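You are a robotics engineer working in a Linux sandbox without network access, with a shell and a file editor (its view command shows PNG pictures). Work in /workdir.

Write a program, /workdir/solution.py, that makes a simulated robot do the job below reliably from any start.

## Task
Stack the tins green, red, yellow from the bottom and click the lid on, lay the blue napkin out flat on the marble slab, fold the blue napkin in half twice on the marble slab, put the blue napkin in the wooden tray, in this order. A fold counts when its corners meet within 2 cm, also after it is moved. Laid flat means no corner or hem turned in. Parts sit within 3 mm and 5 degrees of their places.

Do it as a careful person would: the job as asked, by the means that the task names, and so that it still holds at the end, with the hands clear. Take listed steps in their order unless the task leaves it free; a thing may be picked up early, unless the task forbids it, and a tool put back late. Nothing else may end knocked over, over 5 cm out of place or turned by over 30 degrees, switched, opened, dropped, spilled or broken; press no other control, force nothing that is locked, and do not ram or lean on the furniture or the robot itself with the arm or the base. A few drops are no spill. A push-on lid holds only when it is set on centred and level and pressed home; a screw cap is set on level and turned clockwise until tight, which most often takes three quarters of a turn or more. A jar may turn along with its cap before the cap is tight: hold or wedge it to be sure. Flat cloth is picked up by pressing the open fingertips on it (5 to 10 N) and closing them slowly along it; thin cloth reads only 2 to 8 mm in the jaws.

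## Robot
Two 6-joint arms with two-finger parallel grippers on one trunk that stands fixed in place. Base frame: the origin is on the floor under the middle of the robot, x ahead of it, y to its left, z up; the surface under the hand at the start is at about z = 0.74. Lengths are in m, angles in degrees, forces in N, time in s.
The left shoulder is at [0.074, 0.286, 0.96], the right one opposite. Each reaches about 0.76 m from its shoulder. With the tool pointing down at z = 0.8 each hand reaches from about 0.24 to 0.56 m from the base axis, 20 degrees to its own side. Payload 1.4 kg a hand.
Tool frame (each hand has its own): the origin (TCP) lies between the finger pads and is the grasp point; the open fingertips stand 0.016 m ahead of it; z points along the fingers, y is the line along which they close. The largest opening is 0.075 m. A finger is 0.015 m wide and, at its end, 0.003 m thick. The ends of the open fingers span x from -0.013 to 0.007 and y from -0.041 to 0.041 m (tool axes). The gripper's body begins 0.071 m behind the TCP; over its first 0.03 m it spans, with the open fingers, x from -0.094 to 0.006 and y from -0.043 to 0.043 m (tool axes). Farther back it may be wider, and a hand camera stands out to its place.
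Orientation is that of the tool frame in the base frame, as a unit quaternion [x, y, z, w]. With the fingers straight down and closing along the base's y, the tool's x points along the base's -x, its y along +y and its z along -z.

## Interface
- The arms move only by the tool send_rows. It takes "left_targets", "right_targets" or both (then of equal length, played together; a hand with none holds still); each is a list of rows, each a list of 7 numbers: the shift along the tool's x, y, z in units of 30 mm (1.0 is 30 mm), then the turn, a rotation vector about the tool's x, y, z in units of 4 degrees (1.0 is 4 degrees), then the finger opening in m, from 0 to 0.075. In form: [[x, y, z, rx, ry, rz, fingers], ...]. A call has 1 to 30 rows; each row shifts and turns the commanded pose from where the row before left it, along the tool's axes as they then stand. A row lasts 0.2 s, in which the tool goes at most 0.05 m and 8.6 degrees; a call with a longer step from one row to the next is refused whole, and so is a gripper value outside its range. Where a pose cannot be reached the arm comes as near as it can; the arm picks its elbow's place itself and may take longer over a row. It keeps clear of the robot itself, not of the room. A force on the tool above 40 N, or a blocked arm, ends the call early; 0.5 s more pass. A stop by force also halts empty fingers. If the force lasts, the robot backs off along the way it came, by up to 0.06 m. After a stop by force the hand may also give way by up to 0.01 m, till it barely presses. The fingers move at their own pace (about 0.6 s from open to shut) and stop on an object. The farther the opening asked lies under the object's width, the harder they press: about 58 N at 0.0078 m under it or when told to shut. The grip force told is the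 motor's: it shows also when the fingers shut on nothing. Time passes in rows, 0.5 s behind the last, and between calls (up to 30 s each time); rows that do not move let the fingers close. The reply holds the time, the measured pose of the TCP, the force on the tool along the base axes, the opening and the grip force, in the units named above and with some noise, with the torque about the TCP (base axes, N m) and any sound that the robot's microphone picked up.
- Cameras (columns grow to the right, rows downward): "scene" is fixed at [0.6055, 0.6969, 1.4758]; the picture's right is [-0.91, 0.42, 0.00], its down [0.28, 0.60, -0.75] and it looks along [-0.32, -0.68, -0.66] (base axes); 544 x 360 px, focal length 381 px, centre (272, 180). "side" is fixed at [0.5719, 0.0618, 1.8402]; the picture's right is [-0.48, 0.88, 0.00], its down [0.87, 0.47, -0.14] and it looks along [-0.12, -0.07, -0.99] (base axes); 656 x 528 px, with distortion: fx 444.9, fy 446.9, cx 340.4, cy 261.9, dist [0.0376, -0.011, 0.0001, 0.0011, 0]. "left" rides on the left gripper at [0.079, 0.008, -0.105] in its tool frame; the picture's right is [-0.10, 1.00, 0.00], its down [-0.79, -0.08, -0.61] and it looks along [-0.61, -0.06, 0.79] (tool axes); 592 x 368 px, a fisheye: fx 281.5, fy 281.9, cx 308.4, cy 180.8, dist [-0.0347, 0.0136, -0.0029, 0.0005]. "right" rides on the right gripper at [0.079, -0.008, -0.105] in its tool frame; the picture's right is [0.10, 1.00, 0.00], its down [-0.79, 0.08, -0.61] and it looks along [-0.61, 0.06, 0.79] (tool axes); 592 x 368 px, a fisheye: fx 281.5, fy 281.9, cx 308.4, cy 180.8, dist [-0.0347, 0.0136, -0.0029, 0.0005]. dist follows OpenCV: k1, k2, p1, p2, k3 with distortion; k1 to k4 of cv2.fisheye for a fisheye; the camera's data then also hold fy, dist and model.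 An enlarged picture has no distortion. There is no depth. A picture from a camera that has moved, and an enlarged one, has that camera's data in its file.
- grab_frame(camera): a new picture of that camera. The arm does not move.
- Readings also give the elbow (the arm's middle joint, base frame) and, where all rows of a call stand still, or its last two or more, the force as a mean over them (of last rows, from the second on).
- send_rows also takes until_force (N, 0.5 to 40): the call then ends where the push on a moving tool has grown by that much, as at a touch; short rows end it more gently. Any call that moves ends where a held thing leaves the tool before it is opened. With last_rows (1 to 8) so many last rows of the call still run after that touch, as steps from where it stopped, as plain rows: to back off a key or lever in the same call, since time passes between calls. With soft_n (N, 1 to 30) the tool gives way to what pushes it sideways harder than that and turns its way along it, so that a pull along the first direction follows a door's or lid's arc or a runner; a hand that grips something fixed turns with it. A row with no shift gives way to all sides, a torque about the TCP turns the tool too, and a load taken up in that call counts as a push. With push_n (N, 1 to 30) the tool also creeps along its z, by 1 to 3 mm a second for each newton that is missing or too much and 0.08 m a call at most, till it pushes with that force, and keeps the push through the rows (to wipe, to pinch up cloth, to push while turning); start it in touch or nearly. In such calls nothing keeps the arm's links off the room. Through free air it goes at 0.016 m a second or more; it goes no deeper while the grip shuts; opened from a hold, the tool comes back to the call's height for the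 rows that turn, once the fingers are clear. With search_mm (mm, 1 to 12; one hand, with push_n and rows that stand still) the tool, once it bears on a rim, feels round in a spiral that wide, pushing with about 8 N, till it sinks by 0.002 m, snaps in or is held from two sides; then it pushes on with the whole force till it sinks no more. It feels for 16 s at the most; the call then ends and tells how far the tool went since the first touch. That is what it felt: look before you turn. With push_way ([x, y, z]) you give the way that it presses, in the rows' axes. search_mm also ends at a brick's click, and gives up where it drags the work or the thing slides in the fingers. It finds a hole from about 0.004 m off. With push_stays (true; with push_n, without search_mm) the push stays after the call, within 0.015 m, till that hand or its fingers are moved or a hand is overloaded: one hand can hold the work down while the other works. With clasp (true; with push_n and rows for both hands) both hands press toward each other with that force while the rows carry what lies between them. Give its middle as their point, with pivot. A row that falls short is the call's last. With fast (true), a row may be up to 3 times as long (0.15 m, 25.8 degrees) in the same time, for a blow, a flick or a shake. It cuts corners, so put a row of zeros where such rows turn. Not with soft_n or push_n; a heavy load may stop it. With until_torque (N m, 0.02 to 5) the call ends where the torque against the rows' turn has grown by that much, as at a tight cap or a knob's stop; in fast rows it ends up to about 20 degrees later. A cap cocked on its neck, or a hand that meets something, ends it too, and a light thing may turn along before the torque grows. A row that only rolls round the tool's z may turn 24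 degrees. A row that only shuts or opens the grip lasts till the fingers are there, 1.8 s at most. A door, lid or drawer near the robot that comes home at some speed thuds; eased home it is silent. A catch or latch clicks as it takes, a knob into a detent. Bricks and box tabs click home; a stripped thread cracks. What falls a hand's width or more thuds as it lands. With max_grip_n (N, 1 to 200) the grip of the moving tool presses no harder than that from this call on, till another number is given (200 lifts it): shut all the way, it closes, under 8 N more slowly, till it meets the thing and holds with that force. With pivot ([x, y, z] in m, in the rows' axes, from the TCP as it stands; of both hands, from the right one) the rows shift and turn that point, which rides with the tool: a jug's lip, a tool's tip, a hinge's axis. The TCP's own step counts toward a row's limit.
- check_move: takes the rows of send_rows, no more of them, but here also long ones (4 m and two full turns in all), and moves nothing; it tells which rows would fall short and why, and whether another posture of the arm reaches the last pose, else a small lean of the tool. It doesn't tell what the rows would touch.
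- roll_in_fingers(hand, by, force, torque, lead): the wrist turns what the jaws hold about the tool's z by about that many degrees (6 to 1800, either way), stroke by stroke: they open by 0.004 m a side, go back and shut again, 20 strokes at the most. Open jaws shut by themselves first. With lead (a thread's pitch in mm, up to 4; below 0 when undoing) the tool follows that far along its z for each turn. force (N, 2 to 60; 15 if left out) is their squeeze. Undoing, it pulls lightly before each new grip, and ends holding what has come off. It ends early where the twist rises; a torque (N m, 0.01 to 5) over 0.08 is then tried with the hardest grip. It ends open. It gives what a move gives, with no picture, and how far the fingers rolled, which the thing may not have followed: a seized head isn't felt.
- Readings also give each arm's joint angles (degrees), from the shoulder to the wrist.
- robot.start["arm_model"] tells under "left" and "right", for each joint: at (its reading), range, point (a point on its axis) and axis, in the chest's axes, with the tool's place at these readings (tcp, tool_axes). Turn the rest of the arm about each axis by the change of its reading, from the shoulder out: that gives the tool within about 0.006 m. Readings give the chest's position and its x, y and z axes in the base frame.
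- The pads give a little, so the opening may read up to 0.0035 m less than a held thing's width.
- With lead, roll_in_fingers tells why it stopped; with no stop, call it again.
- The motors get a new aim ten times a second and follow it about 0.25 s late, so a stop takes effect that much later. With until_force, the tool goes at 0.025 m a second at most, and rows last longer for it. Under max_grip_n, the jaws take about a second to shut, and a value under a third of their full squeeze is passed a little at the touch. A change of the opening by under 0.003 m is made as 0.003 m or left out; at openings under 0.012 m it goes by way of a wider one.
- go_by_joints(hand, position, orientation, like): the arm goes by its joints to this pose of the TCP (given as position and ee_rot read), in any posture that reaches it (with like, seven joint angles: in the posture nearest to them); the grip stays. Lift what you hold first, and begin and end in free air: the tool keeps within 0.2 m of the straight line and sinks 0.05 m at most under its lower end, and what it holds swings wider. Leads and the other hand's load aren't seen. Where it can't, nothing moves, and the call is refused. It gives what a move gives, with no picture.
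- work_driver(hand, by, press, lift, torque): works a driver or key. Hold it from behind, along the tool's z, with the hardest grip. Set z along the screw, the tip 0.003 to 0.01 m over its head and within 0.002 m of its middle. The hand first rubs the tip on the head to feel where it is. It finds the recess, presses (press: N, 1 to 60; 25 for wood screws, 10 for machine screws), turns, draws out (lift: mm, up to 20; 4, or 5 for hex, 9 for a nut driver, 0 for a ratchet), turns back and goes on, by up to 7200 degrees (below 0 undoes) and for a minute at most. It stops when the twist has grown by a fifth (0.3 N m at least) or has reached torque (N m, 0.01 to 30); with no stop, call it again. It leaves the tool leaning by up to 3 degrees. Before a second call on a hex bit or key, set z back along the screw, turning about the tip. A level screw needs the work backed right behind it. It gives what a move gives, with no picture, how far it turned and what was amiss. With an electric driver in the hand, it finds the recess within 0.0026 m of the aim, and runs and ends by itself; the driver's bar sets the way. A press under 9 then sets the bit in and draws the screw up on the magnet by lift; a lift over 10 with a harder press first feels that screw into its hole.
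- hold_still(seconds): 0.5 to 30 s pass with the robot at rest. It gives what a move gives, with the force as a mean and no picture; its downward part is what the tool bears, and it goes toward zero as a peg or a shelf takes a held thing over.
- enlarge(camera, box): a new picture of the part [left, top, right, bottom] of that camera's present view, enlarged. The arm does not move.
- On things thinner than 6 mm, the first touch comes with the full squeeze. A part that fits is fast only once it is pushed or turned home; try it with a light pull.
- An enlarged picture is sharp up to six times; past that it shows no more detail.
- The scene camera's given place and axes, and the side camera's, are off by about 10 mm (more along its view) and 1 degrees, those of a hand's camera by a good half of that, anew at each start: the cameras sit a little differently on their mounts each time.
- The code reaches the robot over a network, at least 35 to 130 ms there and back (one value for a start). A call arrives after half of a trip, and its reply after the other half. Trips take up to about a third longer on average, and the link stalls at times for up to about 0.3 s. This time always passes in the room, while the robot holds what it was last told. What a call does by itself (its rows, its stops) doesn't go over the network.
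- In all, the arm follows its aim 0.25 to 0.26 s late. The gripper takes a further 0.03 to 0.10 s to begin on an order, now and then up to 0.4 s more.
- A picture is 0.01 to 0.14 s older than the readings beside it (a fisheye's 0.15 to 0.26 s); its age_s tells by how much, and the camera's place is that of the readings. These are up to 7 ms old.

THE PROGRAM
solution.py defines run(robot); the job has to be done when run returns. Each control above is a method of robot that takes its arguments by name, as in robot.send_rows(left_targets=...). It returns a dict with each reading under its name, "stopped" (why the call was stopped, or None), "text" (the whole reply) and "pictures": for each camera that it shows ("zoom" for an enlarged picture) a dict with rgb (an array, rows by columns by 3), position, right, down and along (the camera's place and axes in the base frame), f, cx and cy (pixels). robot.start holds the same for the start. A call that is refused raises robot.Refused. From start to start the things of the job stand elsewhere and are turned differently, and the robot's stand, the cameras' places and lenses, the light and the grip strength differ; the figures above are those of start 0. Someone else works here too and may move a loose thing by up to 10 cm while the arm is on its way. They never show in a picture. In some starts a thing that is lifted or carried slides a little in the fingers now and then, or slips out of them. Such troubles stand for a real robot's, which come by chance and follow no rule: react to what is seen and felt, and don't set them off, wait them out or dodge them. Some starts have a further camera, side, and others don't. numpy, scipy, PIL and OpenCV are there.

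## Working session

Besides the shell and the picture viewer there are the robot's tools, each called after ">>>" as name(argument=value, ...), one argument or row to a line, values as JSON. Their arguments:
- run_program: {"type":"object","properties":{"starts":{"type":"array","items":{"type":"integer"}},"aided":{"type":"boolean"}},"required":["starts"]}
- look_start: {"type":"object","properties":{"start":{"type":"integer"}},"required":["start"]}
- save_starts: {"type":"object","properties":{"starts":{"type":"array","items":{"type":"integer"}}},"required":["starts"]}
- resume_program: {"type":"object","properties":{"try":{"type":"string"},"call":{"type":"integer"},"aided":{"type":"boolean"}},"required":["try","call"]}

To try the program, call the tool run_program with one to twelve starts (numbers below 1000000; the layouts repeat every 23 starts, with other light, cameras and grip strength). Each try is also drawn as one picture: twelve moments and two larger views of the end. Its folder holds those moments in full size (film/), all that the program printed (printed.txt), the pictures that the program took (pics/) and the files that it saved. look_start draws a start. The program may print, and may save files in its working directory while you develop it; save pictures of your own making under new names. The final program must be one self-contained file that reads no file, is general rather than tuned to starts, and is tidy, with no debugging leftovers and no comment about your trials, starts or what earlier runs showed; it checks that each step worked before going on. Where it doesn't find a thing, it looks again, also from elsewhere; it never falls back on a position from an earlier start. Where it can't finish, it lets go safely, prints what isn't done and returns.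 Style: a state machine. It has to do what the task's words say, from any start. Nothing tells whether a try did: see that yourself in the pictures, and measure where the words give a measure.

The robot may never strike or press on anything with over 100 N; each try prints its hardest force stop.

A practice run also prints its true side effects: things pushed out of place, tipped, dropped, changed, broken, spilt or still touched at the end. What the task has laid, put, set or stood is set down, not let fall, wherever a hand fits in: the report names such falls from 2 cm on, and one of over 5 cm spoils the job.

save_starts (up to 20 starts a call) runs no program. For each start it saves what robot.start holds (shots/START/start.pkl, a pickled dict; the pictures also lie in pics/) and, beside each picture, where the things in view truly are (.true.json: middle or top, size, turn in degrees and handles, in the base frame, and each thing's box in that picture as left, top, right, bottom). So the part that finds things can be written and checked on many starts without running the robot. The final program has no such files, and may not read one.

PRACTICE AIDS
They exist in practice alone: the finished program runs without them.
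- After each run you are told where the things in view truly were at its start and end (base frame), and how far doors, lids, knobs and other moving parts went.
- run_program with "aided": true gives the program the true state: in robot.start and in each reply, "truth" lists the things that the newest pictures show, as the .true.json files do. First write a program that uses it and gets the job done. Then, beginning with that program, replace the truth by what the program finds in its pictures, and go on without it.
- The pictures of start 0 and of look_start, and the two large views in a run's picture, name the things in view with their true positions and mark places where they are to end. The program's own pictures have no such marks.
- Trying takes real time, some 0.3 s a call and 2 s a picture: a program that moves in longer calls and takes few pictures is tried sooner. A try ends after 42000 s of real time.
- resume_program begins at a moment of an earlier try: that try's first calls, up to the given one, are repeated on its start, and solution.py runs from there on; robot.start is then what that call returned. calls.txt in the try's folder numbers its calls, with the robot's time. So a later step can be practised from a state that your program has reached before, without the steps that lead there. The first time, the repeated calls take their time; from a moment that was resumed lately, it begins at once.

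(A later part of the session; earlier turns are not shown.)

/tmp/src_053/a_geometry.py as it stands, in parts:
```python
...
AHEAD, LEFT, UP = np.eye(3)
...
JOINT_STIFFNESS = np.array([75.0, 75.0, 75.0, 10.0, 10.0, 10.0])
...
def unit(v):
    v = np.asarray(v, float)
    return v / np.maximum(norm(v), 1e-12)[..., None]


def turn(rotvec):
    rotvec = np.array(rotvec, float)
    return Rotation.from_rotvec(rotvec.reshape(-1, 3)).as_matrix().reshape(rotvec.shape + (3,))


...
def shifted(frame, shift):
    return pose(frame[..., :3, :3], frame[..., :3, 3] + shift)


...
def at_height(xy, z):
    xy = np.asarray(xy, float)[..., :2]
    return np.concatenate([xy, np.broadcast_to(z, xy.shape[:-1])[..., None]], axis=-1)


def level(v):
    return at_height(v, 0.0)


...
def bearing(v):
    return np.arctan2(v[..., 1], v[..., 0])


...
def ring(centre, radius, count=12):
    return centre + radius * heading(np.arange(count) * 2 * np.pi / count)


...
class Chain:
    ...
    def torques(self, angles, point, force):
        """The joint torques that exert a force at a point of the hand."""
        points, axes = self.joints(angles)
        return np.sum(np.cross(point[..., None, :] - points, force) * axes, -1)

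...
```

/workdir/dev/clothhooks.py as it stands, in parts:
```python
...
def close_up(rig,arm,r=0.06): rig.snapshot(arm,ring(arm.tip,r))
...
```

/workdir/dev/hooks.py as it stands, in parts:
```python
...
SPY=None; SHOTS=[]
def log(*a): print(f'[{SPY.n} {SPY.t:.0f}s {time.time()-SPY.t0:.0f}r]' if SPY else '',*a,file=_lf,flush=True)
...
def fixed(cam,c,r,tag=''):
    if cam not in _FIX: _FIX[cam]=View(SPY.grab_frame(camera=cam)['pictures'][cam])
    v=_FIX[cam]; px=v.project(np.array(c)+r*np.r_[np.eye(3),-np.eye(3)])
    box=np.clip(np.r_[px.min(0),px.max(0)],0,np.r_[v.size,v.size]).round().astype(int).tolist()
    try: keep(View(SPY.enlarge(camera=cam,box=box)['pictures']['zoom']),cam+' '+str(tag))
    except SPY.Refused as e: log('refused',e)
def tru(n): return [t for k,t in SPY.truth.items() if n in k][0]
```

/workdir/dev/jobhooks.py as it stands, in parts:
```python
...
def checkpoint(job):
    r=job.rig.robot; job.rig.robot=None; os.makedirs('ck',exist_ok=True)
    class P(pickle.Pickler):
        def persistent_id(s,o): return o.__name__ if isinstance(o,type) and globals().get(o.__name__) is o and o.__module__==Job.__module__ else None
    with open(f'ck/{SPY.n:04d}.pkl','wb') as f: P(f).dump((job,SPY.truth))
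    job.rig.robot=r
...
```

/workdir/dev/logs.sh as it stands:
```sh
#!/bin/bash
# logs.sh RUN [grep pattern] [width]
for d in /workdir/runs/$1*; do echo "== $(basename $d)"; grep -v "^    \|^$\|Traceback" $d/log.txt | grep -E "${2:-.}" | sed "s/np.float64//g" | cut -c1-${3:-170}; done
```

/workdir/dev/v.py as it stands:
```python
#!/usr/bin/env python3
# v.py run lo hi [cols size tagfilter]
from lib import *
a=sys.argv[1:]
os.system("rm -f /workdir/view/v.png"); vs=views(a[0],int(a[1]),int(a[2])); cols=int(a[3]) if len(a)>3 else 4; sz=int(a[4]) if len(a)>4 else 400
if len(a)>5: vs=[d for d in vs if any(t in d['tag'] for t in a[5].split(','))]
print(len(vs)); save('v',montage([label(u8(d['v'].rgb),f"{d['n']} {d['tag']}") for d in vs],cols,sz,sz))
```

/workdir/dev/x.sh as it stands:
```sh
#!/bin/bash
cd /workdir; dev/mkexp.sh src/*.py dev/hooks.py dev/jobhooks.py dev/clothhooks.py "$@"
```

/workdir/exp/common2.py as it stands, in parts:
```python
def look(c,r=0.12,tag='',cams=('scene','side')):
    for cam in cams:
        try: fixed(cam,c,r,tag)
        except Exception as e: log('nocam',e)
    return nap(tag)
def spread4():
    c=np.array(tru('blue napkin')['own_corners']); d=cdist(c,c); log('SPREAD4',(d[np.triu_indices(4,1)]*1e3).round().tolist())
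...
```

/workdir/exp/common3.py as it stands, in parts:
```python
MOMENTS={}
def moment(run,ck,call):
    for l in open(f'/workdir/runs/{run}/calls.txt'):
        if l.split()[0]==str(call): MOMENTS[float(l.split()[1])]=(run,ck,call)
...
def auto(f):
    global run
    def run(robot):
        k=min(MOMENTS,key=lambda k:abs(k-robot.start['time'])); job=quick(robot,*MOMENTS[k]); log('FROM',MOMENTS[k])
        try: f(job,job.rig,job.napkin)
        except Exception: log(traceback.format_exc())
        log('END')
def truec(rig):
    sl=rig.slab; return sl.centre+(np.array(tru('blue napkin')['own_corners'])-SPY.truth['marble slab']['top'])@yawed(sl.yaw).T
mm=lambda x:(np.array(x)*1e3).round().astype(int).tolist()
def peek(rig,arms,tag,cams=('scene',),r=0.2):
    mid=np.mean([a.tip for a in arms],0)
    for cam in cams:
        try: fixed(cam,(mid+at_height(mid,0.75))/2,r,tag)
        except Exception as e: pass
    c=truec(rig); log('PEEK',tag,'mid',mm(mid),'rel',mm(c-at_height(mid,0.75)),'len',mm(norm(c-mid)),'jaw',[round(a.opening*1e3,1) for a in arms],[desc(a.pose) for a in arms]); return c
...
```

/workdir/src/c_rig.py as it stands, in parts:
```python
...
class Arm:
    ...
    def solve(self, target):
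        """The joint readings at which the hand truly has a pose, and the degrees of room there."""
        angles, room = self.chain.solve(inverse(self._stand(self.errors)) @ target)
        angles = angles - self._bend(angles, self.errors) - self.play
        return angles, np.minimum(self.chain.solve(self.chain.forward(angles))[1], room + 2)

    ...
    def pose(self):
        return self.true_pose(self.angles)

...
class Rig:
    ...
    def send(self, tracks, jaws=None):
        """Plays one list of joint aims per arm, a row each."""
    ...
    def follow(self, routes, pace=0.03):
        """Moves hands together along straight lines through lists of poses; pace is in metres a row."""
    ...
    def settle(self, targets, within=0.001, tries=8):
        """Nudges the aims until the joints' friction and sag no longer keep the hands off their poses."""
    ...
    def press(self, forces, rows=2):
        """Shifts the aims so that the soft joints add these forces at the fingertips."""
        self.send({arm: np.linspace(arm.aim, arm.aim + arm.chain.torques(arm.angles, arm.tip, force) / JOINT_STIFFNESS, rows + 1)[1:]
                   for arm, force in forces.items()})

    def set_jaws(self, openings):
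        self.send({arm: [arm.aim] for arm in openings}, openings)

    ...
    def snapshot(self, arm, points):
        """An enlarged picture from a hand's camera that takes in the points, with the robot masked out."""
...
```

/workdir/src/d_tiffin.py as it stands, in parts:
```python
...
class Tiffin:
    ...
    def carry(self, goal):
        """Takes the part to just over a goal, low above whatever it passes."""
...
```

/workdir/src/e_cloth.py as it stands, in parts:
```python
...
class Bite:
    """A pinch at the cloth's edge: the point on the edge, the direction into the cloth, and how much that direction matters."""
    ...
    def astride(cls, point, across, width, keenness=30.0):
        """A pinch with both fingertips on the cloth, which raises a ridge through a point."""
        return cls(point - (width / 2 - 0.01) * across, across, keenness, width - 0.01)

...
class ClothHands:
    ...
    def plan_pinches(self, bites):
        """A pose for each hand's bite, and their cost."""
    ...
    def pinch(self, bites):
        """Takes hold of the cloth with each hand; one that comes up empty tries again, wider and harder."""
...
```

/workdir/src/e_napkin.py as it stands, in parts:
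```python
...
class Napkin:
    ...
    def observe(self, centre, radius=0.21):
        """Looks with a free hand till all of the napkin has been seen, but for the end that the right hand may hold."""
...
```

View /workdir/view/v.png

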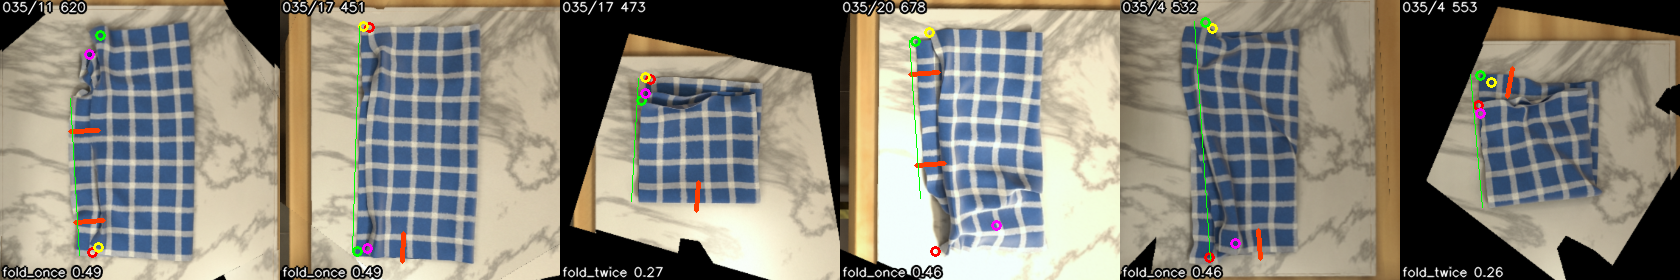

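```bash
cd /workdir; grep -E "^(286|321|323|334|335|336) " runs/054_start15/calls.txt; ls runs/054_start15/ck | tr '\n' ' '; cat >> exp/common3.py <<'EOF'
MOMENTS.clear()
moment('054_start15',286,286); moment('054_start15',321,321); moment('054_start15',334,334)
def grip(rig,arm,n): SPY.send_rows(**{arm.name+'_targets':[[0,0,0,0,0,0,float(arm.jaw)]]},max_grip_n=n)
def closeups(rig,points,tag,r=0.06):
    for p in points: fixed('scene',p,r,tag)
    log('CORNERS',tag,mm(truec(rig)-[0,0,0.75]),'top',tru('blue napkin')['top_z']); spread4()
def unroll(rig,bases,onward,reach=0.045,lean=0.35,force=4):
    """bases: arm -> level pose (tips on the cloth) at the anchor"""
    s=np.linspace(0,1,12); op=s*reach; T={}; P={}
    for a,b in bases.items():
        R=turn((lean*(1-s**1.5))[:,None]*np.cross(onward,UP))
        P[a]=pose(R@b[:3,:3],b[:3,3]+op[:,None]/2*(R@onward))
    rig.set_jaws(dict.fromkeys(bases,0.0))
    over={a:shifted(p[0],0.006*UP) for a,p in P.items()}
    rig.follow({a:[shifted(p,0.035*UP-0.02*onward),shifted(p,0.004*UP-0.012*onward),p] for a,p in over.items()},0.015); rig.settle(over,0.0012,3)
    rig.press({a:-force*UP for a in P},3)
    for a,p in P.items():
        an=a.solve(p)[0]; tr=an+a.chain.torques(an,p[:,:3,3],-force*UP)/JOINT_STIFFNESS; T[a]=tr[1:]-tr[0]+a.aim
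    rig.send(T,dict.fromkeys(T,op[1:])); rig.press({a:-6*UP for a in P},2)
    for a in P: close_up(rig,a,0.07)
    rig.follow({a:[shifted(p[-1],0.008*UP),shifted(p[-1],0.05*UP)] for a,p in P.items()},0.015)
EOF
cat > exp/f2.py <<'EOF'
def f(job,rig,n):
    h=n.hands; look(rig.slab.centre,0.2,'start',('scene',)); c=truec(rig); c=at_height(c[np.argsort(bearing(c-c.mean(0)))],0.75); nr,fr,fl,nl=c
    al=unit(nl-nr); on=np.cross(al,UP); al2=unit(fl-fr); on2=np.cross(al2,UP); d=0.028; ins=0.028
    grip(rig,rig.left,3)
    bites={rig.left:Bite(nl-ins*al,on,20),rig.right:Bite(nr+ins*al,on,20)}
    goals={rig.left:fl-ins*al2,rig.right:fr+ins*al2}
    h.pinch(bites); peek(rig,list(bites),'pinched')
    ways={}
    for a in bites:
        s,e=level(a.tip)+0.75*UP,goals[a]-(d+0.006)*on2
        ways[a]=[s+(e-s)*u+z*UP for u,z in((0.03,0.03),(0.22,0.08),(0.5,0.1),(0.78,0.08),(0.96,0.035),(1,0.014))]
    h.carry(ways,0.0,0.3,0.015); peek(rig,list(bites),'landed')
    for a in bites: close_up(rig,a,0.07)
    rig.set_jaws(dict.fromkeys(bites,0.05)); h.holders=[]
    for a in bites: close_up(rig,a,0.07)
    rig.follow({a:[shifted(a.pose,0.04*UP)] for a in bites},0.015)
    for a in bites: rig.snapshot(a,ring(goals[a],0.07))
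    closeups(rig,goals.values(),'released'); checkpoint(job)
    P,cost=h.plan_pinches({a:Bite.astride(goals[a]-0.05*on2,on2,0.02) for a in bites}); log('cost',cost)
    unroll(rig,{a:shifted(p,0.002*UP) for a,p in P.items()},on2,0.04)
    for a in bites: rig.snapshot(a,ring(goals[a],0.07))
    closeups(rig,goals.values(),'unrolled')
    n.observe(rig.slab.centre,0.2); checkpoint(job)
auto(f)
EOF
dev/x.sh exp/common2.py exp/common3.py exp/f2.py && python3 -c "import solution"
```

```text
286 381.2 s enlarge
321 445.5 s enlarge
323 447.6 s send_rows
334 463.6 s enlarge
335 463.9 s enlarge
336 470.8 s send_rows
0072.pkl 0080.pkl 0124.pkl 0168.pkl 0221.pkl 0225.pkl 0245.pkl 0263.pkl 0286.pkl 0321.pkl 0334.pkl 0363.pkl 0402.pkl 
```

>>> resume_program(
  try="054_start15",
  call=286,
  aided=true,
)

```text
start 15: the program ran to its end; ended at 445 s after 47 calls; force stops 0; side effects: lunch napkin is still touched; picture: runs/055_start15/film.png
truly, at the start (base frame, m): green tiffin tin middle [0.295, 0.54, 0.763], turned -90.0 degrees; red tiffin tin middle [0.307, 0.056, 0.763], turned -113.0 degrees; yellow tiffin tin middle [0.277, 0.66, 0.763], turned 119.0 degrees; tiffin lid middle [0.272, -0.083, 0.754], turned 131.0 degrees; blue napkin middle [0.556, 0.024, 0.76], its own corners [[0.559, 0.053, 0.741], [0.631, -0.002, 0.742], [0.59, 0.061, 0.778], [0.464, 0.024, 0.741]], 21% lying open; marble slab top [0.41, 0.29, 0.75], turned -90.0 degrees; lunch tray top [0.468, 0.6, 0.745], turned -89.0 degrees; wooden tray middle [0.468, 0.6, 0.751], turned -89.0 degrees
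truly, at the end (base frame, m): green tiffin tin middle [0.295, 0.54, 0.763], turned -90.0 degrees; red tiffin tin middle [0.295, 0.541, 0.803], turned -43.0 degrees; yellow tiffin tin middle [0.295, 0.542, 0.843], turned 121.0 degrees; tiffin lid middle [0.295, 0.542, 0.874], turned -148.0 degrees; blue napkin middle [0.471, 0.293, 0.753], its own corners [[0.548, 0.441, 0.75], [0.53, 0.453, 0.751], [0.549, 0.152, 0.75], [0.555, 0.145, 0.755]], 49% lying open; marble slab top [0.41, 0.29, 0.75], turned -90.0 degrees; lunch tray top [0.468, 0.6, 0.745], turned -89.0 degrees; wooden tray middle [0.468, 0.6, 0.751], turned -89.0 degrees
```

```bash
cd /workdir; dev/logs.sh 055 "." 240 | grep -v NAP; cd dev; python3 v.py 055 290 400 5 330
```

```text
== 055_start15
21:28:43
[286 381s 0r] FROM ('054_start15', 286, 286)
[301 411s 58r]   drawn [0.038 0.   ] 9 [('left', 0.0018, [-3.0, -2.0, 3.0]), ('right', 0.0018, [2.0, 1.0, 3.0])]
[302 411s 58r] PEEK pinched mid [261, 290, 755] rel [[-12, 142, 12], [278, 162, 1], [295, -141, 1], [2, -148, 17]] len [142, 322, 327, 149] jaw [1.8, 1.8] ['yaw 94 z [-0.03  0.39 -0.92]', 'yaw 94 z [-0.02  0.3  -0.95]']
[305 418s 92r] PEEK landed mid [526, 301, 768] rel [[-1, 140, 24], [12, 151, 1], [35, -151, 1], [-12, -147, 19]] len [140, 152, 156, 148] jaw [1.8, 1.8] ['yaw 86 z [-0.04  0.41 -0.91]', 'yaw 102 z [ 0.47  0.46 -0.75]']
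[321 429s 124r] CORNERS released [[554, 436, 1], [537, 453, 1], [558, 149, 1], [555, 144, 12]] top 0.768
[321 429s 124r] SPREAD4 [24.0, 287.0, 292.0, 305.0, 310.0, 12.0]
[321 429s 124r] cost 9.554570367866969
  File "solution.py", line 2209, in run
  File "solution.py", line 2279, in f
  File "solution.py", line 2259, in unroll
  File "solution.py", line 2131, in _fo
  File "solution.py", line 881, in follow
<run_path>.Setback: the right arm cannot follow its way
[333 445s 171r] END
12
```

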